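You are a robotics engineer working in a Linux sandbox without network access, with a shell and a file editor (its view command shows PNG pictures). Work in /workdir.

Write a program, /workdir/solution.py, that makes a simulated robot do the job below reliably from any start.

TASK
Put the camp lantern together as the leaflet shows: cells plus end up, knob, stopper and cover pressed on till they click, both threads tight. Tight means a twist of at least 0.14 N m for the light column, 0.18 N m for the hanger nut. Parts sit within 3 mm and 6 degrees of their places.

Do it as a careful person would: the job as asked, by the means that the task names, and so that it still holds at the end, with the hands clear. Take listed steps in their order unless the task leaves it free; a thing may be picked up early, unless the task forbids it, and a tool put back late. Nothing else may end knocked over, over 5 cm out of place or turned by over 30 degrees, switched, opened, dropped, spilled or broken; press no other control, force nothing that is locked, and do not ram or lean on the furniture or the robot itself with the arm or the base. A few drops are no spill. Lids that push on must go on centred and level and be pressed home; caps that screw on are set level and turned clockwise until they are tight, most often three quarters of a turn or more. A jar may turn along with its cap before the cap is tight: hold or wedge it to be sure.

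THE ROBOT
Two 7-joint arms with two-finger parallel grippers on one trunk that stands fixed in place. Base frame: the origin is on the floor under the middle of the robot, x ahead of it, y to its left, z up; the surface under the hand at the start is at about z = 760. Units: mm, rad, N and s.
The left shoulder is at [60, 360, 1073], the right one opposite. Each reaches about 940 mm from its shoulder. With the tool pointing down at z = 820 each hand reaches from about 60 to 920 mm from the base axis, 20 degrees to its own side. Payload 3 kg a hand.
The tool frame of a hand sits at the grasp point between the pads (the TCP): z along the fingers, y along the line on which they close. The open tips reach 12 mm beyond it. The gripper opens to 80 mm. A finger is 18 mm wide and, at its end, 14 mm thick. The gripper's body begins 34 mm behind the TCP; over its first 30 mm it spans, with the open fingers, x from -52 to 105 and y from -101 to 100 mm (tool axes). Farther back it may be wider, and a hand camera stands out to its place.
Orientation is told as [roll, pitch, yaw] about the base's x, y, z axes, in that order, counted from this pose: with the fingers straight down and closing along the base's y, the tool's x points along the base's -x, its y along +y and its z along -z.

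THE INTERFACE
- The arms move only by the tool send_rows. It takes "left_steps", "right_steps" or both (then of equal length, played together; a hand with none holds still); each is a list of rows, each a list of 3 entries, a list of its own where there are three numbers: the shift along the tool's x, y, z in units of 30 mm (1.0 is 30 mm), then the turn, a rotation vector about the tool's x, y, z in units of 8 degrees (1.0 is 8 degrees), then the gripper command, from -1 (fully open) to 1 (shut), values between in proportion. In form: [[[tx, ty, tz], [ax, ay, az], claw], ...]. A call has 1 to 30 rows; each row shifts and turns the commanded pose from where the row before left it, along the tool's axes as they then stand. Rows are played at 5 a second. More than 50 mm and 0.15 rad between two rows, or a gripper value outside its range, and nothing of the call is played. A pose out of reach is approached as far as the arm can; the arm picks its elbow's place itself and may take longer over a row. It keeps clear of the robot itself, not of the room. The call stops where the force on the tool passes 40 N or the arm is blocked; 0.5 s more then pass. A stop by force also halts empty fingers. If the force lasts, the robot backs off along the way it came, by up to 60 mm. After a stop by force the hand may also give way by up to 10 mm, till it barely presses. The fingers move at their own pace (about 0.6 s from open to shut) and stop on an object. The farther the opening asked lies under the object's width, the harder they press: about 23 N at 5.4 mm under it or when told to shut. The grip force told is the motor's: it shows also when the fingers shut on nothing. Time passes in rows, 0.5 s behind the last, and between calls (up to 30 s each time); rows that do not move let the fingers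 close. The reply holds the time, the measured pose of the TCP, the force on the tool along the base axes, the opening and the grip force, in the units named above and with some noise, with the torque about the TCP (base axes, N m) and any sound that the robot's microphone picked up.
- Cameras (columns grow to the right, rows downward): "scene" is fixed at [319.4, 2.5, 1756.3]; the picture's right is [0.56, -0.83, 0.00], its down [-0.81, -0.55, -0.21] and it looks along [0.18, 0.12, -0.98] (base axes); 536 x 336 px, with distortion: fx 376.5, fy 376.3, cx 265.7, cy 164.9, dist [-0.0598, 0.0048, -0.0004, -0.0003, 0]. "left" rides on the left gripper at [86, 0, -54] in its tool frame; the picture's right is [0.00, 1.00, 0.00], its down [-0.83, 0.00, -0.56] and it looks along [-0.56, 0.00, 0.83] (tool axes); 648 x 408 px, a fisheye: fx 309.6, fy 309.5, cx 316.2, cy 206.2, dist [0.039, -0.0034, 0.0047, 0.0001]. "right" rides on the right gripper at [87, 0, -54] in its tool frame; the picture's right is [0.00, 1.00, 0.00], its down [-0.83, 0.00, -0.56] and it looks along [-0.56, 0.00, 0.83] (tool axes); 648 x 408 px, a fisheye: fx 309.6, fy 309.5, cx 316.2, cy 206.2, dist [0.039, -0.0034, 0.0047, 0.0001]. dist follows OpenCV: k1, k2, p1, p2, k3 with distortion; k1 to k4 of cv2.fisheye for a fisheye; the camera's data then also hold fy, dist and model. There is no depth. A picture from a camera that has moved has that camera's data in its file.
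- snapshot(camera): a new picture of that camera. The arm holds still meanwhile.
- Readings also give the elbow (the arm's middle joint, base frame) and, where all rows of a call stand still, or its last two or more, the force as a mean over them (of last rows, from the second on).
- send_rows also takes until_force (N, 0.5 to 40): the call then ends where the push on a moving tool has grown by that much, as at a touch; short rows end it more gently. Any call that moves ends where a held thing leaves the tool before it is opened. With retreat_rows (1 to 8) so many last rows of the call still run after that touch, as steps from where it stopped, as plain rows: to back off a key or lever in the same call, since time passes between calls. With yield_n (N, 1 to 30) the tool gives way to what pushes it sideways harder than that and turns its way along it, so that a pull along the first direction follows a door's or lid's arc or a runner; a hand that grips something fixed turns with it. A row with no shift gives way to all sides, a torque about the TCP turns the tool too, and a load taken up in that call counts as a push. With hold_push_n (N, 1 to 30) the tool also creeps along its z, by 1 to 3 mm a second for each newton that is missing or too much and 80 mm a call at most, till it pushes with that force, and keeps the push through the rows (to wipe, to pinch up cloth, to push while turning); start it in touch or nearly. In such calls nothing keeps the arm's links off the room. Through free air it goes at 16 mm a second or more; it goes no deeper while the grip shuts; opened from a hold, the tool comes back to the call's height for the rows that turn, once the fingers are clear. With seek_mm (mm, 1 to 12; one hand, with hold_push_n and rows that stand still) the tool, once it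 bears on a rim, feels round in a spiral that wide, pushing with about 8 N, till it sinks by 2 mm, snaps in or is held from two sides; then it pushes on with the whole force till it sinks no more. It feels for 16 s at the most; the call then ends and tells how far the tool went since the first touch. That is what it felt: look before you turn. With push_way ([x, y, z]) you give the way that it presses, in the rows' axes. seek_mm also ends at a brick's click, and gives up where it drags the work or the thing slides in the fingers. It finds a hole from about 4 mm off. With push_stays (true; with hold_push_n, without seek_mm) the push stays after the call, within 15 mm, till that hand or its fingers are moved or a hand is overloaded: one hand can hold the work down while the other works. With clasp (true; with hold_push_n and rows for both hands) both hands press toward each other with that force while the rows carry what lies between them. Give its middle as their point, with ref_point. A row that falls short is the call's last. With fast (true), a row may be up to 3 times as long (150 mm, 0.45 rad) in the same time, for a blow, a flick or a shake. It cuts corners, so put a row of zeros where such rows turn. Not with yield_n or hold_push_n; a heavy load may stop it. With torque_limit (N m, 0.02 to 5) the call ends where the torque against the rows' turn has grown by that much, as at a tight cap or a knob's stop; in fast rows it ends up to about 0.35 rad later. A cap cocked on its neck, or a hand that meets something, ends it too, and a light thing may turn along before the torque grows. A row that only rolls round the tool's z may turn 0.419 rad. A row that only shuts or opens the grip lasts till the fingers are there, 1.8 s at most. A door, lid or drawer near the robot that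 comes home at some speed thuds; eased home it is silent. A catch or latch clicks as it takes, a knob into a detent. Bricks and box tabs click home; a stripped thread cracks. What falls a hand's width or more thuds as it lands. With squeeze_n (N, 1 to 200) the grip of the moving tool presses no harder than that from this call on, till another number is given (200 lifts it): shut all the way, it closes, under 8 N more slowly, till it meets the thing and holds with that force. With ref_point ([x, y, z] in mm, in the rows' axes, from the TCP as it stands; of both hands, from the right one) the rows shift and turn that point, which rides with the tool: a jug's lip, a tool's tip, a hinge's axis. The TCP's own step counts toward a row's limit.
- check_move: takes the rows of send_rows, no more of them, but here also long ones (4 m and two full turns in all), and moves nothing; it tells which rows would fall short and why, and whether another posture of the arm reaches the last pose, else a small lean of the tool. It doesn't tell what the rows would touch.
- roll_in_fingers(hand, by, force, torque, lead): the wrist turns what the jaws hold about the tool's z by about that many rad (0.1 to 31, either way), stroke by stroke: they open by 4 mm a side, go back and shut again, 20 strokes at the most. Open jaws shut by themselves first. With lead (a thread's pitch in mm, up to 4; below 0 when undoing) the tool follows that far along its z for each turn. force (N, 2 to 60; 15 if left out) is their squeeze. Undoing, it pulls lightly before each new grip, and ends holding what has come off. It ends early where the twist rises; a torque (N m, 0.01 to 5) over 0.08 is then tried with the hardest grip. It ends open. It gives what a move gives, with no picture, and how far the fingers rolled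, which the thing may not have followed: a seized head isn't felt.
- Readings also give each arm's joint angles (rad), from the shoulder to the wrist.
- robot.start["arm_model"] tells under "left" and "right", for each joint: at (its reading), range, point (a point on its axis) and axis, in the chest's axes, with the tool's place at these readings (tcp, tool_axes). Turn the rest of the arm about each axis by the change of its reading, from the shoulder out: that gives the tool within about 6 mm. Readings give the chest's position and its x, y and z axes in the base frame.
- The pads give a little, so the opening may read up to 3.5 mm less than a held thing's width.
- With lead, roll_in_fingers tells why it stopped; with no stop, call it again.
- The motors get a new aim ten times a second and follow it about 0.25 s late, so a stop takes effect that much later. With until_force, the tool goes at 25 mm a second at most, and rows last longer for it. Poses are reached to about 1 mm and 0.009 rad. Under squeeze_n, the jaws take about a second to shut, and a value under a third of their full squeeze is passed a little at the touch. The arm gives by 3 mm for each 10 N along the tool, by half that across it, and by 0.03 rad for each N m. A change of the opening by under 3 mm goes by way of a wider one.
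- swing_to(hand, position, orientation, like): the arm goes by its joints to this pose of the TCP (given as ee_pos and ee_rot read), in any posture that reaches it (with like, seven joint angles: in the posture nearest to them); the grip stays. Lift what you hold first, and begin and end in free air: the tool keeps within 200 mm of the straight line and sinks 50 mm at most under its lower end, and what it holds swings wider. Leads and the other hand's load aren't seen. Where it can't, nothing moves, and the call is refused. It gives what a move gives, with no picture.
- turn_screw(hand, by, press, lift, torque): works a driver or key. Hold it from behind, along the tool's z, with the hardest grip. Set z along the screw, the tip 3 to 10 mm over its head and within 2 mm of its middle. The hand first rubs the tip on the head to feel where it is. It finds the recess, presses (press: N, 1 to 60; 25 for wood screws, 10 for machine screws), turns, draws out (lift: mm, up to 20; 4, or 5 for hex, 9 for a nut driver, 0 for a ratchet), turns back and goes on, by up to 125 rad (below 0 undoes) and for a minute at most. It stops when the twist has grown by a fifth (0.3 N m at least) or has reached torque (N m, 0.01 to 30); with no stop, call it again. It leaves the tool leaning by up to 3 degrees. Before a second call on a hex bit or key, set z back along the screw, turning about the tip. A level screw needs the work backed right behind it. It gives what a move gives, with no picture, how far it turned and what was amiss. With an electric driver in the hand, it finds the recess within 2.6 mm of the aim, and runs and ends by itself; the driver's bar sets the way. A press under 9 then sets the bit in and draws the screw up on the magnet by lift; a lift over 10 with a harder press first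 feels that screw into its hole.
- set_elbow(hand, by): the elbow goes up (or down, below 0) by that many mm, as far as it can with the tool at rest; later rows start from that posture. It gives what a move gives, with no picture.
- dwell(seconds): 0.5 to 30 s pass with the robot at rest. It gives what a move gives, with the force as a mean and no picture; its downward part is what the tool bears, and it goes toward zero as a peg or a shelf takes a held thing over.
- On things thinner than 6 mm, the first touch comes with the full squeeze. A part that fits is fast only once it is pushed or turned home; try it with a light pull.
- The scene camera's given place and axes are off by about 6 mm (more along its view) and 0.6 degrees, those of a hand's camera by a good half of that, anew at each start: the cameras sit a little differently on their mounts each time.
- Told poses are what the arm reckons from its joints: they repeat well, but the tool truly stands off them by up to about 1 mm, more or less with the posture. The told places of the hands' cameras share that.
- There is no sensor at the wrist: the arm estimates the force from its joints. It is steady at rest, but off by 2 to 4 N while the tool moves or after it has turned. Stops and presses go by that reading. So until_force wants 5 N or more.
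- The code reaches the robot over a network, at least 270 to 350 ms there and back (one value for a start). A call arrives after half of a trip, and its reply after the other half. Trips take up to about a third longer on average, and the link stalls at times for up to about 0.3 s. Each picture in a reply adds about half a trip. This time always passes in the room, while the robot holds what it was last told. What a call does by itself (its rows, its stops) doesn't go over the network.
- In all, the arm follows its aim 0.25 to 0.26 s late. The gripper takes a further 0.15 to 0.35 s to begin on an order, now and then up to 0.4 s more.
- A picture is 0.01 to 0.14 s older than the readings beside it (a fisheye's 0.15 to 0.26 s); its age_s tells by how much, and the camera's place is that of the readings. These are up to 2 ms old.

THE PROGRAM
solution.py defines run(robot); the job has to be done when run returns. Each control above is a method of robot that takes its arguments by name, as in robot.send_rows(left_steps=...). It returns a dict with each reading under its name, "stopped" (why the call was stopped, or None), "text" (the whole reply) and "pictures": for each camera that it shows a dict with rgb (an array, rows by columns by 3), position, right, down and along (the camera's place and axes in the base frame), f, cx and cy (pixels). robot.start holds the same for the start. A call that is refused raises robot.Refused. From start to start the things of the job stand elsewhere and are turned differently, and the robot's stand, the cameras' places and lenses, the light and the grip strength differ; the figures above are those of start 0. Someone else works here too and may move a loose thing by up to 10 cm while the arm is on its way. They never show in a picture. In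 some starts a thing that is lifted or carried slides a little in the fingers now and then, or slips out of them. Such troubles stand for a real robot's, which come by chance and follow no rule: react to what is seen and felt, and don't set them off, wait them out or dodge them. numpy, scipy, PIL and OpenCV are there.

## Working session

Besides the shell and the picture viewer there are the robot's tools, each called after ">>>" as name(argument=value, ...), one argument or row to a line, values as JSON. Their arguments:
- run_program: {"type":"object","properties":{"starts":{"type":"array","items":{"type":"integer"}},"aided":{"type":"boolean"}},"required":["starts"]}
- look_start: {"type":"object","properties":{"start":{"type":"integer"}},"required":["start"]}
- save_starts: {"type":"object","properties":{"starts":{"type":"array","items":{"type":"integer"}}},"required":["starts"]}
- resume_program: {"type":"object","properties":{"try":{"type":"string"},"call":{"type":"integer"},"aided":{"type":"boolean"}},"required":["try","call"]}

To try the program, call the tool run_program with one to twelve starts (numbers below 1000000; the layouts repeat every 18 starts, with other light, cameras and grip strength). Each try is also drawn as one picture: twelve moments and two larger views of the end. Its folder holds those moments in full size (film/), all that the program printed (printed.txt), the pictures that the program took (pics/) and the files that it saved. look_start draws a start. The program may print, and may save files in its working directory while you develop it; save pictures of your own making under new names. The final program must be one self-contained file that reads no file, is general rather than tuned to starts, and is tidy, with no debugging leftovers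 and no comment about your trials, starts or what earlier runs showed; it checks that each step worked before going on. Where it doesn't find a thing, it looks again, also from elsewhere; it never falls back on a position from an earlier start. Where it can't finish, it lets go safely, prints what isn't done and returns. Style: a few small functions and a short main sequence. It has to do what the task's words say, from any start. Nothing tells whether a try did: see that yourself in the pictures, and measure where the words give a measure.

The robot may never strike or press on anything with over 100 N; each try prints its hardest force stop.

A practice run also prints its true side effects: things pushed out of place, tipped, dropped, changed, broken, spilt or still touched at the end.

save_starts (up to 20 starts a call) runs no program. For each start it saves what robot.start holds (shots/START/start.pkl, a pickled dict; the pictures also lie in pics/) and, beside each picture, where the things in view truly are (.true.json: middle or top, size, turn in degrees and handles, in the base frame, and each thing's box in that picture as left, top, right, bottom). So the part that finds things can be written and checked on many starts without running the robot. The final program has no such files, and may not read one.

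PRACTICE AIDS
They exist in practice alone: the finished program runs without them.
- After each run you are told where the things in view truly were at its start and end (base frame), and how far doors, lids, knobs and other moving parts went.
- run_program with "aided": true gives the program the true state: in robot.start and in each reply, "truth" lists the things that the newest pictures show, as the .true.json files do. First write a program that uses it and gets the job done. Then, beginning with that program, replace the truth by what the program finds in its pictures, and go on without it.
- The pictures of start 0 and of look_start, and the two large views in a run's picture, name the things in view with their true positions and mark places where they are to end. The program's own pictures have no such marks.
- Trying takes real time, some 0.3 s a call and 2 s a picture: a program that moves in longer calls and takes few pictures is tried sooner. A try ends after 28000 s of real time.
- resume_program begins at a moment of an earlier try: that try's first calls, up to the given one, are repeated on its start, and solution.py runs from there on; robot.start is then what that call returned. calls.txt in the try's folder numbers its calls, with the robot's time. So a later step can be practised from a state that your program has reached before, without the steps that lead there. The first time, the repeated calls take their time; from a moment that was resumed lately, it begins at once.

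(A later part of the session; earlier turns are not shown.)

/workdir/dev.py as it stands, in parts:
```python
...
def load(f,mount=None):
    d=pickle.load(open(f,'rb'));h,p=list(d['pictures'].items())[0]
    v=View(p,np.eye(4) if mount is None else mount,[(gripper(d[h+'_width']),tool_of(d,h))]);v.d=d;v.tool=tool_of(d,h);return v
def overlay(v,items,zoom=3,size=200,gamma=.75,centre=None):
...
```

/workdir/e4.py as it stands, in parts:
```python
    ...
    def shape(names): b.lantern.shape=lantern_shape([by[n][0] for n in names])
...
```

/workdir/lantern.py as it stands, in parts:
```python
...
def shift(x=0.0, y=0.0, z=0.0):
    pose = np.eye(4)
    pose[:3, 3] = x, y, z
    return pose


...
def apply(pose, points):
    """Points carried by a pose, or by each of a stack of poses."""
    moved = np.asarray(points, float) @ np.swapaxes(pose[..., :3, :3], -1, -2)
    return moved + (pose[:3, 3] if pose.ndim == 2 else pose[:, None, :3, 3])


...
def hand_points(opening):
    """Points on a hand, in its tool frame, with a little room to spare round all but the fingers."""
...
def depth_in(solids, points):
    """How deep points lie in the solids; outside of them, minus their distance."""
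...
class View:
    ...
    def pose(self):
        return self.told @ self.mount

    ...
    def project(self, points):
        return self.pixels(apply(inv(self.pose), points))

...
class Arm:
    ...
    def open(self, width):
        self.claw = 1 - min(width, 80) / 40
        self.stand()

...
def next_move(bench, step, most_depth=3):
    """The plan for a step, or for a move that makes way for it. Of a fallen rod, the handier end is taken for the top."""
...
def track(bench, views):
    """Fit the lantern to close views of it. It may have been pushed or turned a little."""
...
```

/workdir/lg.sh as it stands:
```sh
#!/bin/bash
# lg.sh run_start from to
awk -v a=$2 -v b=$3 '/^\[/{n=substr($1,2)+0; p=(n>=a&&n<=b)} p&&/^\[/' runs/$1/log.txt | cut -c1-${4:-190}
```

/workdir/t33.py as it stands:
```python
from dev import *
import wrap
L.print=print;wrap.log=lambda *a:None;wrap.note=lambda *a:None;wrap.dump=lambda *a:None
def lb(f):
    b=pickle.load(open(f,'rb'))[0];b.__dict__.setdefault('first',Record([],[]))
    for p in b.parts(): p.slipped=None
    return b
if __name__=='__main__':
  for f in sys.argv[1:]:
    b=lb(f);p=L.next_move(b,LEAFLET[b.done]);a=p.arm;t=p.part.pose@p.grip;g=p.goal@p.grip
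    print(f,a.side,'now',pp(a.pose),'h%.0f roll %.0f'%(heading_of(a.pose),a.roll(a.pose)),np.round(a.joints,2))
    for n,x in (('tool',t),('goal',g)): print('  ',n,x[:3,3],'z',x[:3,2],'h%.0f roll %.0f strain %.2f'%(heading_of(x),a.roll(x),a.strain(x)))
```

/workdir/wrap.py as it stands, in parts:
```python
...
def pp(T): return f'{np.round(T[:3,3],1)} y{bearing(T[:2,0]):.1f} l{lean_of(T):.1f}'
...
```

View /workdir/runs/057_start117/film.png

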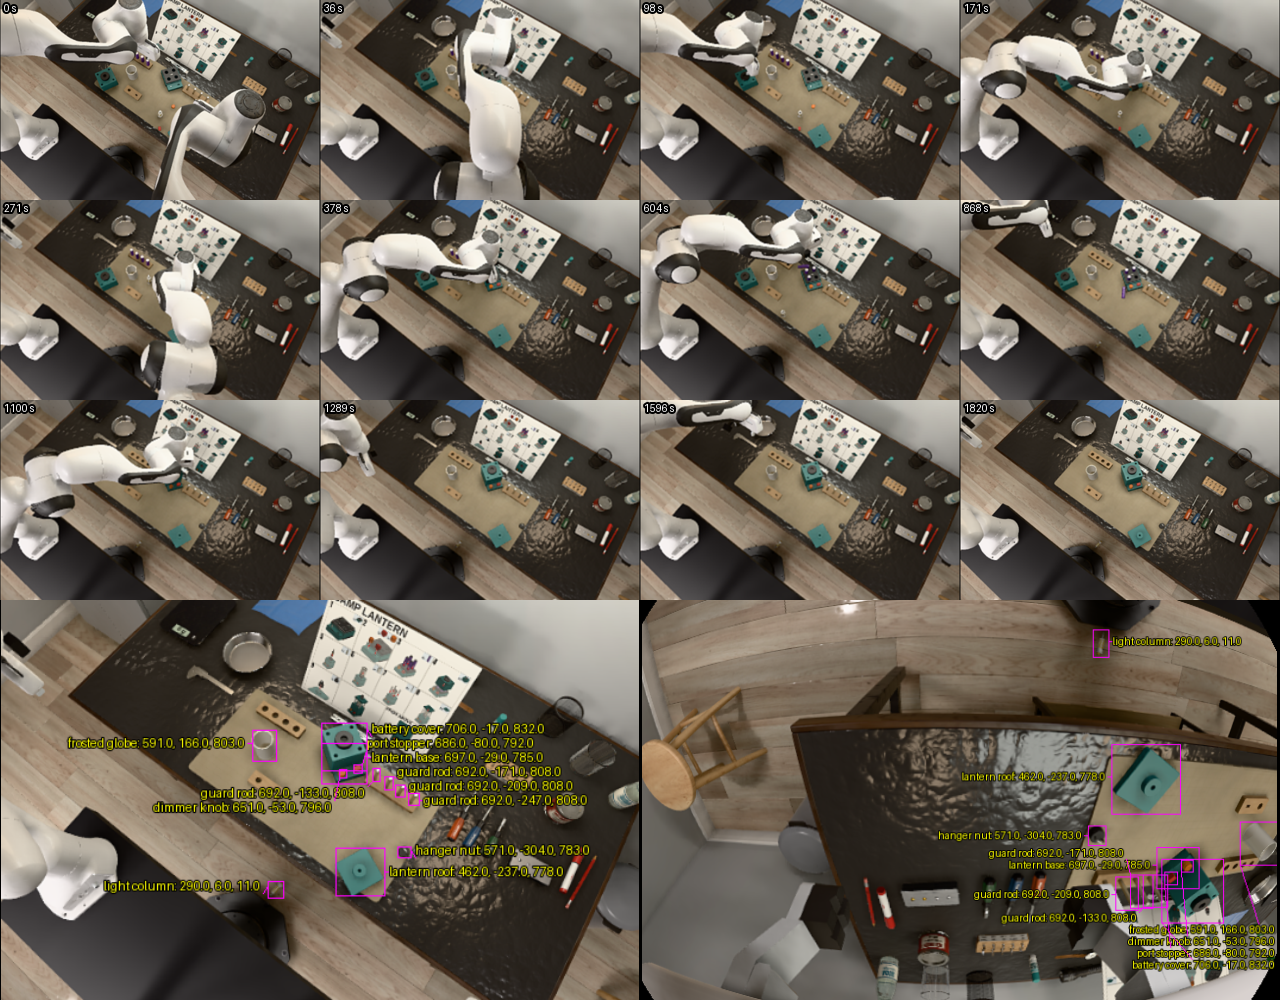

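```bash
cd /workdir; for f in runs/05[2-7]*/log.txt; do awk -v f=$f '/=== /{last=$0} /lined/{ln=$0} /HEARD.*pop/{print f, substr(last,1,40), "|", ln, "|", $0}' $f; done; echo; grep -h -A4 "=== screw" runs/05[67]*/log.txt | grep lined | sed 's/.*lined//' | tr '\n' ' '; grep -n "4[0-5][0-9]" runs/057_start120/calls.txt | sed -n 1,3p; awk '$1>=398 && $1<=412' runs/057_start120/calls.txt | cut -c1-200; ls runs/057_start120/pics | sed -n 1,400p | tr '\n' ' ' | cut -c1-1500
```

```text
runs/052_start54/log.txt [358 682s] === step 7 column: column [ 3 | [380 746s]   lined [-1.1 -0.5  9.6] | [381 748s]    HEARD pop
runs/052_start54/log.txt [691 1299s] === screw | [697 1316s]   lined [0.  0.1 0.5] | [701 1328s]    HEARD pop
runs/052_start54/log.txt [691 1299s] === screw | [697 1316s]   lined [0.  0.1 0.5] | [739 1397s]    HEARD pop
runs/052_start55/log.txt [280 511s] === screw | [289 527s]   lined [ 0.7 -0.9 -1.1] | [301 562s]    HEARD pop
runs/052_start58/log.txt [259 467s] === step 7 column: column [53 | [278 498s]   lined [-0.3  0.  10.7] | [279 500s]    HEARD pop
runs/052_start58/log.txt [538 944s] === step 14 nut: nut [ 526.1  | [560 988s]   lined [ 0.4 -0.1 10. ] | [561 990s]    HEARD pop
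runs/052_start59/log.txt [326 622s] === screw | [333 634s]   lined [-0.1 -0.2  0.4] | [370 710s]    HEARD pop
runs/052_start59/log.txt [608 1111s] === screw | [617 1127s]   lined [ 0.1 -0.5 -0.9] | [625 1149s]    HEARD pop
runs/052_start59/log.txt [608 1111s] === screw | [617 1127s]   lined [ 0.1 -0.5 -0.9] | [667 1219s]    HEARD pop
runs/052_start61/log.txt [379 744s] === step 7 column: column [55 | [398 774s]   lined [-0.3 -0.1 11. ] | [399 775s]    HEARD pop
runs/052_start62/log.txt [639 1145s] === screw | [648 1160s]   lined [-0.  -0.1 -1.7] | [652 1171s]    HEARD pop
runs/052_start63/log.txt [577 1011s] === screw | [586 1026s]   lined [ 0.   0.6 -1.3] | [594 1047s]    HEARD pop
runs/052_start64/log.txt [254 460s] === step 7 column: column [ 6 | [277 505s]   lined [-0.1 -0.7  8.9] | [279 508s]    HEARD pop
runs/052_start64/log.txt [528 933s] === step 14 nut: nut [ 550.3  | [548 967s]   lined [-0.2  0.1 11.6] | [549 968s]    HEARD pop
runs/052_start65/log.txt [289 507s] === screw | [298 522s]   lined [ 0.2 -0.6 -1.5] | [314 566s]    HEARD pop
runs/052_start65/log.txt [528 919s] === step 14 nut: nut [ 547.2  | [551 968s]   lined [-0.4 -0.6 10.5] | [552 970s]    HEARD pop
runs/052_start65/log.txt [558 977s] === screw | [567 993s]   lined [ 1.2 -0.6 -0.5] | [604 1066s]    HEARD pop
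runs/052_start65/log.txt [558 977s] === screw | [567 993s]   lined [ 1.2 -0.6 -0.5] | [611 1074s]    HEARD pop
runs/052_start66/log.txt [600 1096s] === screw | [606 1107s]   lined [ 0.1 -0.   1. ] | [609 1113s]    HEARD pop
runs/052_start74/log.txt [342 616s] === screw | [351 631s]   lined [ 1.  -0.2 -0.7] | [421 747s]    HEARD pop
runs/055_start102/log.txt [332 673s] === step 7 column: column [50 | [352 712s]   lined [ 0.2  0.2 11. ] | [353 714s]    HEARD pop
runs/055_start102/log.txt [646 1280s] === step 13 roof: roof [ 683 | [668 1319s]   lined [-0.5 -0.6 35.5] | [670 1322s]    HEARD pop
runs/055_start102/log.txt [677 1333s] === step 14 nut: nut [ 697.1 | [698 1370s]   lined [ 0.2  0.2 11.1] | [700 1372s]    HEARD pop
runs/055_start102/log.txt [706 1380s] === screw | [715 1395s]   lined [ 0.4 -0.3 -1.4] | [727 1427s]    HEARD pop
runs/055_start102/log.txt [706 1380s] === screw | [715 1395s]   lined [ 0.4 -0.3 -1.4] | [751 1466s]    HEARD pop
runs/055_start102/log.txt [706 1380s] === screw | [715 1395s]   lined [ 0.4 -0.3 -1.4] | [755 1471s]    HEARD pop
runs/055_start102/log.txt [706 1380s] === screw | [715 1395s]   lined [ 0.4 -0.3 -1.4] | [760 1477s]    HEARD pop
runs/055_start102/log.txt [706 1380s] === screw | [715 1395s]   lined [ 0.4 -0.3 -1.4] | [765 1482s]    HEARD pop
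runs/055_start78/log.txt [274 504s] === step 7 column: column [41 | [293 536s]   lined [ 0.2 -0.2 11.1] | [294 538s]    HEARD pop
runs/055_start85/log.txt [299 556s] === step 7 column: column [48 | [321 593s]   lined [1.  0.8 8.7] | [323 595s]    HEARD pop
runs/055_start86/log.txt [315 594s] === step 7 column: column [57 | [335 650s]   lined [-0.   0.1  9.7] | [336 651s]    HEARD pop
runs/055_start86/log.txt [861 1667s] === step 14 nut: nut [ 454.4 | [882 1703s]   lined [ 0.2 -0.1 11. ] | [883 1705s]    HEARD pop
runs/055_start88/log.txt [515 1068s] === screw | [523 1082s]   lined [-0.   0.3 -0.5] | [531 1104s]    HEARD pop
runs/055_start88/log.txt [789 1546s] === step 14 nut: nut [ 619.  | [812 1605s]   lined [-0.3  0.3 10.3] | [815 1610s]    HEARD pop
runs/055_start88/log.txt [1026 2065s] === step 14 nut: nut [ 617. | [886 1759s]   lined [ 0.2 -0.   1.1] | [1046 2119s]    HEARD pop
runs/055_start88/log.txt [1026 2065s] === step 14 nut: nut [ 617. | [1049 2124s]   lined [-0.3 -0.2 12. ] | [1050 2125s]    HEARD pop
runs/055_start88/log.txt [1026 2065s] === step 14 nut: nut [ 617. | [1069 2158s]   lined [ 0.6  0.  11.4] | [1072 2165s]    HEARD pop
runs/055_start89/log.txt [319 599s] === step 7 column: column [51 | [341 637s]   lined [0.  0.1 9. ] | [343 640s]    HEARD pop
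runs/055_start90/log.txt [697 1325s] === step 14 nut: nut [376.9  | [719 1361s]   lined [-0.2  0.3 10. ] | [720 1362s]    HEARD pop
runs/055_start93/log.txt [445 897s] === step 7 column: column [56 | [465 958s]   lined [ 0.1  0.  10.5] | [466 960s]    HEARD pop
runs/055_start93/log.txt [828 1701s] === step 14 nut: nut [560.7  | [850 1738s]   lined [-0.4 -0.1  9.9] | [851 1740s]    HEARD pop
runs/055_start97/log.txt [394 766s] === step 7 column: column [55 | [413 796s]   lined [ 0.1  0.2 11. ] | [414 798s]    HEARD pop
runs/055_start97/log.txt [772 1452s] === step 14 nut: nut [477.3  | [794 1491s]   lined [-0.1  0.4 11.2] | [797 1502s]    HEARD pop
runs/055_start97/log.txt [772 1452s] === step 14 nut: nut [477.3  | [801 1511s]   lined [-0.2  0.2 11.9] | [804 1524s]    HEARD pop
runs/055_start97/log.txt [810 1531s] === screw | [819 1547s]   lined [ 0.9  0.2 -0.8] | [831 1581s]    HEARD pop
runs/055_start99/log.txt [598 1266s] === screw | [607 1282s]   lined [ 1.  -0.2 -1.4] | [625 1331s]    HEARD pop
runs/056_start100/log.txt [433 816s] === screw | [440 828s]   lined [-0.2 -0.1 -0.4] | [455 872s]    HEARD pop
runs/056_start101/log.txt [94 204s] === step 1 stopper: stopper [5 | [113 237s]   lined [ 0.2  0.1 11.2] | [116 241s]    HEARD pop
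runs/056_start101/log.txt [94 204s] === step 1 stopper: stopper [5 | [113 237s]   lined [ 0.2  0.1 11.2] | [123 252s]    HEARD pop
runs/056_start103/log.txt [358 640s] === screw | [367 656s]   lined [ 0.1 -0.3 -0.6] | [375 677s]    HEARD pop
runs/056_start104/log.txt [758 1414s] === screw | [766 1430s]   lined [ 0.1  0.  -0.2] | [770 1439s]    HEARD pop
runs/056_start104/log.txt [758 1414s] === screw | [766 1430s]   lined [ 0.1  0.  -0.2] | [778 1460s]    HEARD pop
runs/056_start105/log.txt [333 612s] === step 7 column: column [41 | [354 653s]   lined [-0.2  0.1 10.6] | [355 654s]    HEARD pop
runs/056_start105/log.txt [663 1211s] === step 14 nut: nut [ 359.5 | [682 1276s]   lined [-0.1  0.  12.5] | [683 1278s]    HEARD pop
runs/056_start106/log.txt [356 684s] === step 7 column: column [40 | [378 727s]   lined [ 0.2  0.  10.2] | [379 729s]    HEARD pop
runs/056_start106/log.txt [621 1135s] === step 14 nut: nut [ 581.6 | [641 1169s]   lined [ 0.1 -0.2 11.5] | [644 1180s]    HEARD pop
runs/056_start106/log.txt [650 1187s] === screw | [659 1202s]   lined [-0.8  0.9 -1.4] | [666 1219s]    HEARD pop
runs/056_start106/log.txt [650 1187s] === screw | [659 1202s]   lined [-0.8  0.9 -1.4] | [695 1275s]    HEARD pop
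runs/056_start110/log.txt [316 561s] === screw | [325 576s]   lined [-0.1  0.8 -1.6] | [332 595s]    HEARD pop
runs/056_start111/log.txt [422 812s] === screw | [428 822s]   lined [0.2 0.1 1.2] | [444 868s]    HEARD pop
runs/056_start111/log.txt [698 1268s] === screw | [707 1284s]   lined [ 1.2 -0.7 -0.7] | [711 1294s]    HEARD pop
runs/056_start113/log.txt [681 1243s] === screw | [690 1263s]   lined [-1.4  0.9 -1.4] | [694 1274s]    HEARD pop
runs/056_start113/log.txt [681 1243s] === screw | [690 1263s]   lined [-1.4  0.9 -1.4] | [738 1347s]    HEARD pop
runs/056_start113/log.txt [681 1243s] === screw | [690 1263s]   lined [-1.4  0.9 -1.4] | [771 1389s]    HEARD pop
runs/056_start114/log.txt [530 1055s] === screw | [536 1066s]   lined [-0.3 -0.   0.9] | [548 1100s]    HEARD pop
runs/056_start114/log.txt [818 1628s] === step 14 nut: nut [446.1  | [840 1667s]   lined [ 0.3 -0.8 10.6] | [841 1668s]    HEARD pop
runs/056_start123/log.txt [448 838s] === step 7 column: column [41 | [468 869s]   lined [-0.1 -0.1  9.9] | [469 871s]    HEARD pop
runs/056_start123/log.txt [800 1446s] === step 14 nut: nut [ 357.9 | [822 1484s]   lined [-0.6  0.2 10.7] | [824 1487s]    HEARD pop
runs/056_start123/log.txt [829 1492s] === screw | [838 1508s]   lined [-0.4 -0.1 -1.5] | [886 1598s]    HEARD pop
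runs/056_start123/log.txt [829 1492s] === screw | [838 1508s]   lined [-0.4 -0.1 -1.5] | [921 1641s]    HEARD pop
runs/057_start108/log.txt [344 670s] === screw | [350 681s]   lined [-0.1  0.   1.6] | [358 704s]    HEARD pop
runs/057_start108/log.txt [584 1095s] === step 14 nut: nut [377.2  | [603 1127s]   lined [-0.   0.2 12. ] | [604 1128s]    HEARD pop
runs/057_start108/log.txt [610 1135s] === screw | [619 1152s]   lined [ 0.3  0.4 -0.6] | [663 1235s]    HEARD pop
runs/057_start110/log.txt [309 568s] === step 7 column: column [68 | [331 605s]   lined [ 0.4 -0.7  9.8] | [332 607s]    HEARD pop
runs/057_start110/log.txt [664 1221s] === step 14 nut: nut [ 552.5 | [686 1263s]   lined [-0.3 -0.8 11.3] | [687 1265s]    HEARD pop
runs/057_start112/log.txt [285 498s] === screw | [294 514s]   lined [-0.3 -0.7 -0.3] | [301 534s]    HEARD pop
runs/057_start112/log.txt [608 1104s] === step 14 nut: nut [ 526.4 | [627 1135s]   lined [-0.  -0.2 12.6] | [628 1137s]    HEARD pop
runs/057_start112/log.txt [634 1144s] === screw | [643 1159s]   lined [ 1.5  0.1 -1.2] | [646 1166s]    HEARD pop
runs/057_start112/log.txt [634 1144s] === screw | [643 1159s]   lined [ 1.5  0.1 -1.2] | [688 1243s]    HEARD pop
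runs/057_start118/log.txt [81 180s] === step 1 stopper: stopper [5 | [103 218s]   lined [0.1 0.6 8.8] | [105 221s]    HEARD pop
runs/057_start118/log.txt [269 472s] === step 7 column: column [ 6 | [292 518s]   lined [0.5 0.1 8.7] | [293 520s]    HEARD pop
runs/057_start118/log.txt [675 1157s] === step 14 nut: nut [ 542.8 | [698 1214s]   lined [-0.3  0.5 10.4] | [700 1216s]    HEARD pop
runs/057_start118/log.txt [706 1224s] === screw | [712 1235s]   lined [0.  0.1 1.1] | [749 1308s]    HEARD pop
runs/057_start118/log.txt [706 1224s] === screw | [712 1235s]   lined [0.  0.1 1.1] | [793 1361s]    HEARD pop
runs/057_start119/log.txt [308 539s] === step 7 column: column [67 | [331 605s]   lined [0.  0.6 8.6] | [332 607s]    HEARD pop
runs/057_start120/log.txt [389 769s] === screw | [398 784s]   lined [-0.7  0.6 -0.8] | [406 804s]    HEARD pop
runs/057_start122/log.txt [664 1308s] === step 14 nut: nut [ 453.6 | [686 1345s]   lined [-0.4  0.1 10.6] | [687 1346s]    HEARD pop
runs/057_start122/log.txt [693 1353s] === screw | [702 1369s]   lined [ 0.5  0.3 -0.5] | [742 1447s]    HEARD pop
runs/057_start124/log.txt [281 501s] === screw | [290 516s]   lined [ 1.4  0.2 -1. ] | [302 550s]    HEARD pop
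runs/057_start124/log.txt [590 1059s] === screw | [599 1075s]   lined [-0.3  0.  -0.5] | [603 1084s]    HEARD pop
runs/057_start124/log.txt [590 1059s] === screw | [599 1075s]   lined [-0.3  0.  -0.5] | [641 1153s]    HEARD pop
runs/057_start124/log.txt [590 1059s] === screw | [599 1075s]   lined [-0.3  0.  -0.5] | [646 1158s]    HEARD pop
runs/057_start124/log.txt [590 1059s] === screw | [599 1075s]   lined [-0.3  0.  -0.5] | [648 1160s]    HEARD pop
runs/057_start141/log.txt [577 1006s] === step 14 nut: nut [ 354.9 | [597 1040s]   lined [-0.2  0.  11.2] | [598 1042s]    HEARD pop

 [-0.2 -0.1 -0.4]  [ 0.1 -0.6 -1.1]  [ 0.1 -0.3 -0.6]  [ 0.2  1.2 -0.4]  [ 0.1  0.  -0.2]  [-0.2  0.2 -0.4]  [-1.1 -0.3 -1.3]  [-0.1 -0.1 -1.3]  [-0.8  0.9 -1.4]  [-0.1  0.8 -1.6]  [0.2 0.1 1.2]  [ 1.2 -0.7 -0.7]  [ 0.7  0.6 -0.9]  [-1.4  0.9 -1.4]  [-0.3 -0.   0.9]  [-0.  -0.6 -1.3]  [-0.2 -0.  -0.7]  [-0.4 -0.1 -1.5]  [-0.1  0.   1.6]  [ 0.3  0.4 -0.6]  [-0.1 -0.5 -0.9]  [-0.4  0.1 -1.2]  [-0.3 -0.7 -0.3]  [ 1.5  0.1 -1.2]  [-0.1  0.1 -0.4]  [ 0.3 -0.5 -0.8]  [0.  0.1 1.1]  [ 0.   0.1 -1.1]  [ 0.2  0.9 -0.4]  [-0.7  0.6 -0.8]  [ 0.9  0.1 -0.9]  [ 0.5  0.3 -0.5]  [ 1.4  0.2 -1. ]  [-0.3  0.  -0.5]  [0.1 0.1 1. ]  [ 0.2  0.2 -0.3] 182:182 400.7 s send_rows
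183:183 402.5 s send_rows
184:184 404.1 s send_rows
398 783.9 s send_rows
399 784.9 s send_rows
400 786.2 s send_rows
401 788.8 s send_rows
402 792.2 s send_rows
403 793.6 s send_rows
404 797.0 s send_rows
405 800.6 s send_rows
406 804.0 s send_rows
407 805.7 s send_rows
408 809.2 s send_rows
409 811.6 s send_rows
410 815.0 s send_rows
411 816.4 s send_rows
412 819.8 s send_rows
000_left.json 000_left.png 000_right.json 000_right.png 000_scene.json 000_scene.png 005_left.json 005_left.png 009_left.json 009_left.png 012_left.json 012_left.png 016_left.json 016_left.png 021_right.json 021_right.png 025_right.json 025_right.png 028_right.json 028_right.png 032_right.json 032_right.png 036_right.json 036_right.png 040_right.json 040_right.png 044_right.json 044_right.png 048_right.json 048_right.png 054_left.json 054_left.png 058_left.json 058_left.png 062_left.json 062_left.png 066_left.json 066_left.png 071_right.json 071_right.png 075_right.json 075_right.png 083_right.json 083_right.png 091_right.json 091_right.png 095_right.json 095_right.png 098_right.json 098_right.png 1003_left.json 1003_left.png 1006_left.json 1006_left.png 1010_right.json 1010_right.png 1015_right.json 1015_right.png 1018_right.json 1018_right.png 101_right.json 101_right.png 1021_right.json 1021_right.png 1024_right.json 1024_right.png 1027_right.json 1027_right.png 1031_left.json 1031_left.png 1034_left.json 1034_left.png 1037_left.json 1037_left.png 1040_left.json 1040_left.png 1045_right.json 1045_right.png 1048_right.json 1048_right.png 1052_left.json 1052_left.png 1061_left.json 1061_left.png 1064_left.json 1064_left.png 1067_left.json 1067_left.png 106_left.json 106_left.png 1070_left.json 1070_left.png 1074_right.json 1074_right.png 1077_right.json 1077_right.png 1080_right.json 1080_right.png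 1083_right.json 1083_right.png 1086_right.json 1086_right.png 1089_right.json
```

```bash
cd /workdir; cat > t55.py <<'E'
from t33 import *
import glob
b=lb(glob.glob('runs/057_start117/d0295_plan.pkl')[0]);p=L.next_move(b,LEAFLET[b.done]);a=p.arm
col=[q for q in b.loose if q.name=='column'][0]
t=p.goal@p.grip;print('goal tool',t[:3,3],'z',t[:3,2],'x',t[:3,0],'pick',(p.part.pose@p.grip)[:3,3],(p.part.pose@p.grip)[:3,2])
for dz in (0,20,45):
    pts=apply(inv(col.pose)@shift(z=dz)@t,hand_points(29));d=depth_in(col.shape.solids,pts);print(dz,d.max(),hand_points(29)[d.argmax()])
b2,a2,v=pickle.load(open('runs/057_start117/d0312_hold_cell.pkl','rb'))
print(pp(a2.pose),np.round(a2.joints,2));cv2.imwrite('v/h.png',np.hstack([overlay(v,[(col.shape,col.pose)],zoom=1,size=400)]) if 0 else v.rgb[...,::-1].astype(np.uint8))
print('column pixel',v.project(col.middle))
E
python3 t55.py; ./lg.sh 057_start109 225 412 200 | cut -c1-200 | grep -v "^       " | head -40;  ./lg.sh 057_start116 535 580 200 | cut -c1-200 | grep -v "^       "
```

```text
goal tool [ 509.1 -101.2  783.9] z [ 0.5  0.  -0.9] x [-0.9  0.  -0.5] pick [720.2  73.1 783.8] [ 0.3 -0.4 -0.9]
0 -1.6038730111841621 [ 23.   79.8 -81. ]
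20 -3.5435737307774478 [ 23.   79.8 -81. ]
45 -15.50861403325947 [ 23.   79.8 -56. ]
[ 510.9 -101.5  826.5] yaw -179.9 lean 149.8 [ 1.6  0.8 -0.7  2.1  0.2  0.2  0.9]
column pixel [665.1 214.9]
[226 421s]   measure cover [577.6 377.3 766.2] y41.4 l0.0 moved [-0.2  0.3  0.2  0.   0.  -0.1] ev 0.33 | err [-0.4  0.3  0.1] yaw 42.0 tilt 0
[229 426s]   feel 9 free short [ 0.3 -0.2  0.1] F [ 0.5 -0.5 -0.1]
[232 434s] FORCED DROP cover row 10 of 29 [592.5 228.4 865.8] y-40.0 l0.4
[233 437s] Trouble: the cover has left the fingers.
[262 489s] stock True 36s cpu
[269 534s]   confirm cover False
[294 581s] stock True 62s cpu
[301 626s]   confirm cover False
[326 671s] stock True 83s cpu
[333 716s]   confirm cover False
[333 716s] === step 6 cover: cover [607.2 379.5 795.5] y53.3 l33.0 left tilt 30 -> [581.2 324.8 766. ] y45.0 l0.0 cost 4.1 (1s)
[342 735s] Trouble: the cover is not where it was seen.
[371 792s] stock True 50s cpu
[378 838s]   confirm cover False
[403 886s] stock True 52s cpu
[410 931s]   measure cover [611.4 438.5 836.6] y18.9 l163.4 moved [ 0.3 -0.7  0.1 -0.4 -0.5 -0.1] ev 0.30 | err [-0.5  0.3  1.2] yaw 19.0 tilt 163
[410 931s]   confirm cover True
[410 931s] === step 6 cover: no plan (5s)
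[410 931s] Trouble: there is no way to fit the cover.
[536 969s]   measure roof [ 475.6 -124.3  765.8] y76.4 l0.0 moved [-0.3  0.4 -0.2  0.  -0.   0. ] ev 0.32 | err [-0.4 -0.3  0.3] yaw -104.0 tilt 0
[539 974s]   feel 9 free short [ 0.8 -0.1  0.5] F [ 1.6 -0.7  0.9]
[542 982s]    HEARD thud
[542 982s] FORCED DROP roof row 13 of 15 [576.2 101.5 968.7] y87.2 l0.3
[543 984s] Trouble: the roof has left the fingers.
[572 1036s] stock True 30s cpu
[578 1076s]   measure roof [594.3 181.3 800.6] y80.3 l178.6 moved [-1.1 -2.5 -1.1 -0.1  0.7 -0.3] ev 0.10 | err [ 2.   0.3 -5.9] yaw 80.0 tilt 180
[578 1076s]   confirm roof True
[578 1076s] === step 13 roof: no plan (0s)
[578 1076s] Trouble: there is no way to fit the roof.
```

```bash
cd /workdir; cat > t56.py <<'E'
from t33 import *
import glob
ims=[]
for f in sorted(glob.glob('runs/057_start120/d045*_track.pkl')):
    b,vs=pickle.load(open(f,'rb'));L.track(b,vs)
    ims.append(overlay(vs[-1],[(b.lantern.shape,b.lantern.pose)],zoom=2,size=330))
print([i.shape for i in ims])
cv2.imwrite('v/h.png',np.hstack(ims))
E
python3 t56.py; ./lg.sh 057_start118 95 125 200 | cut -c1-160; grep -h "inspect column" runs/05[67]*/log.txt | sed 's/.*inspect column//' | cut -c1-90
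```

```text
[(660, 660, 3), (660, 660, 3)]
[95 206s]   hold stopper tip moved [-0.2  0.2 -1. ] turn [-0.   0.1  0. ] sup 0.53 w 19.4 | err [ 0.3  0.5 -0.2] yaw -92.0 tilt 0
[95 206s]   track [707.   -3.3 766. ] y-91.2 l0.0 moved [ 0.  -0.2  0.1 -0.   0.  -0. ] sup 0.87 | err [ 0.  0. -0.] yaw -91.0 tilt 0
[97 210s]   feel 9 free short [ 1.1  0.1 -0.8] F [-0.2  0.1  0. ]
[99 211s]   hold stopper tip moved [-0.   0.2 -0. ] turn [-0.   0.1  0. ] sup 0.56 w 19.4 | err [-0.4  0.1 -0.1] yaw -92.0 tilt 0
[99 211s]   track [707.   -3.3 766.1] y-91.2 l0.0 moved [-0.  -0.   0.1 -0.   0.  -0. ] sup 0.87 | err [0.  0.  0.1] yaw -91.0 tilt 0
[103 218s]   lined [0.1 0.6 8.8]
[104 220s]    HEARD snap
[104 220s]   feel 5 TOUCH short [-0.4 -0.   0.1] F [-0.3 -0.9  2.6]
[105 221s]    HEARD pop
[112 228s]    HEARD snap
[113 230s]   click True push 5.0
[119 236s]   track [707.   -3.2 766. ] y-91.3 l0.0 moved [-0.1  0.  -0.1 -0.   0.  -0.2] sup 0.92 | err [ 0.   0.1 -0. ] yaw -91.0 tilt 0
[119 236s]   inspect stopper height 0.4 ev 0.28 sup 0.95 | err [ 0.5  0.2 -0.4] yaw -91.0 tilt 0
[119 236s] === step 2 cell: cell [745.8 282.6 766. ] y0.0 l0.0 left tilt 0 -> [727.5 -24.7 772. ] y118.7 l0.0 cost 1.7 (0s)
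[125 246s]   measure cell [746.3 282.8 765.6] y0.0 l0.0 moved [ 0.5  0.2 -0.4 -0.  -0.   0. ] ev 0.28 | err [ 0.3  0.8 -0.9] yaw -179.0 tilt 0
 height 4.7 ev 0.24 sup 0.81 | err [-0.3 -1.2  0.8] yaw -18.0 tilt 0
 height 0.6 ev 0.28 sup 0.86 | err [ 0.9 -1.5  1.6] yaw -21.0 tilt 0
 height 4.2 ev 0.25 sup 0.77 | err [ 0.7  0.3 -2. ] yaw -86.0 tilt 0
 height 0.3 ev 0.24 sup 0.81 | err [0.9 0.6 0. ] yaw -94.0 tilt 0
 height 4.1 ev 0.25 sup 0.80 | err [0.7 0.1 0.2] yaw 45.0 tilt 0
 height 0.2 ev 0.23 sup 0.79 | err [1.2 0.3 1.6] yaw 43.0 tilt 0
 height 4.2 ev 0.26 sup 0.84 | err [-0.3  0.2 -1.1] yaw 118.0 tilt 0
 height 0.2 ev 0.26 sup 0.82 | err [0.3 0.4 0.6] yaw 117.0 tilt 0
 height 4.8 ev 0.28 sup 0.83 | err [-0.  -0.5 -0. ] yaw -67.0 tilt 0
 height 0.1 ev 0.26 sup 0.83 | err [ 0.1 -0.3  0.4] yaw -68.0 tilt 0
 height 4.0 ev 0.30 sup 0.89 | err [-0.5 -0.1 -0.9] yaw -45.0 tilt 0
 height -0.1 ev 0.25 sup 0.81 | err [0.2 0.8 0.4] yaw -52.0 tilt 0
 height 5.3 ev 0.29 sup 0.83 | err [ 0.5 -0.6 -0.3] yaw 109.0 tilt 0
 height -0.1 ev 0.25 sup 0.86 | err [ 0.5  0.1 -0.4] yaw 107.0 tilt 0
 height 4.0 ev 0.23 sup 0.74 | err [-0.5 -0.3 -0.6] yaw -53.0 tilt 0
 height 0.3 ev 0.23 sup 0.82 | err [-0.5 -0.3  0.7] yaw -52.0 tilt 0
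 height 3.8 ev 0.28 sup 0.84 | err [ 0.2  0.3 -1.9] yaw 80.0 tilt 0
 height 0.1 ev 0.28 sup 0.88 | err [ 1.1  0.2 -0.4] yaw 75.0 tilt 0
 height 5.0 ev 0.23 sup 0.80 | err [-0.   1.5 -0.9] yaw 160.0 tilt 0
 height 0.1 ev 0.23 sup 0.80 | err [-0.3  2.   0.1] yaw 159.0 tilt 0
 height 4.9 ev 0.31 sup 0.87 | err [-0.6 -0.1 -0.3] yaw -171.0 tilt 0
 height -0.1 ev 0.26 sup 0.86 | err [-0.2 -1.  -1. ] yaw -170.0 tilt 0
 height 3.9 ev 0.28 sup 0.88 | err [-0.1 -0.1 -1.6] yaw 12.0 tilt 0
 height 0.0 ev 0.26 sup 0.81 | err [-0.  -0.4 -0.2] yaw 11.0 tilt 0
 height 4.6 ev 0.26 sup 0.79 | err [ 0.3  0.7 -0.9] yaw -124.0 tilt 0
 height 0.3 ev 0.27 sup 0.85 | err [ 0.5  0.4 -0.1] yaw -127.0 tilt 0
 height 4.4 ev 0.27 sup 0.84 | err [ 0.8  0.1 -0.7] yaw -168.0 tilt 0
 height 0.4 ev 0.25 sup 0.85 | err [0.8 0.1 0.3] yaw -177.0 tilt 0
 height 3.6 ev 0.21 sup 0.77 | err [0.4 0.7 0.4] yaw 156.0 tilt 0
 height 0.7 ev 0.25 sup 0.82 | err [ 0.8 -0.   1.9] yaw 155.0 tilt 0
 height 3.7 ev 0.22 sup 0.80 | err [ 0.1 -0.  -0.9] yaw 85.0 tilt 0
 height 0.5 ev 0.22 sup 0.70 | err [ 0.  -0.2 -0.5] yaw 90.0 tilt 0
 height 4.8 ev 0.28 sup 0.87 | err [0.1 0.6 0.8] yaw 157.0 tilt 0
 height 3.1 ev 0.27 sup 0.84 | err [-0.   0.6 -0.7] yaw -168.0 tilt 0
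 height 0.4 ev 0.27 sup 0.86 | err [0.2 0.4 1.1] yaw -170.0 tilt 0
 height 3.8 ev 0.28 sup 0.87 | err [ 1.  -0.9 -0.5] yaw -68.0 tilt 0
 height 0.3 ev 0.28 sup 0.88 | err [0.1 0.1 0.7] yaw -72.0 tilt 0
 height 5.4 ev 0.24 sup 0.82 | err [0.  0.2 0.1] yaw 113.0 tilt 0
 height 0.1 ev 0.24 sup 0.74 | err [ 1.  -0.1  0.5] yaw 94.0 tilt 0
```

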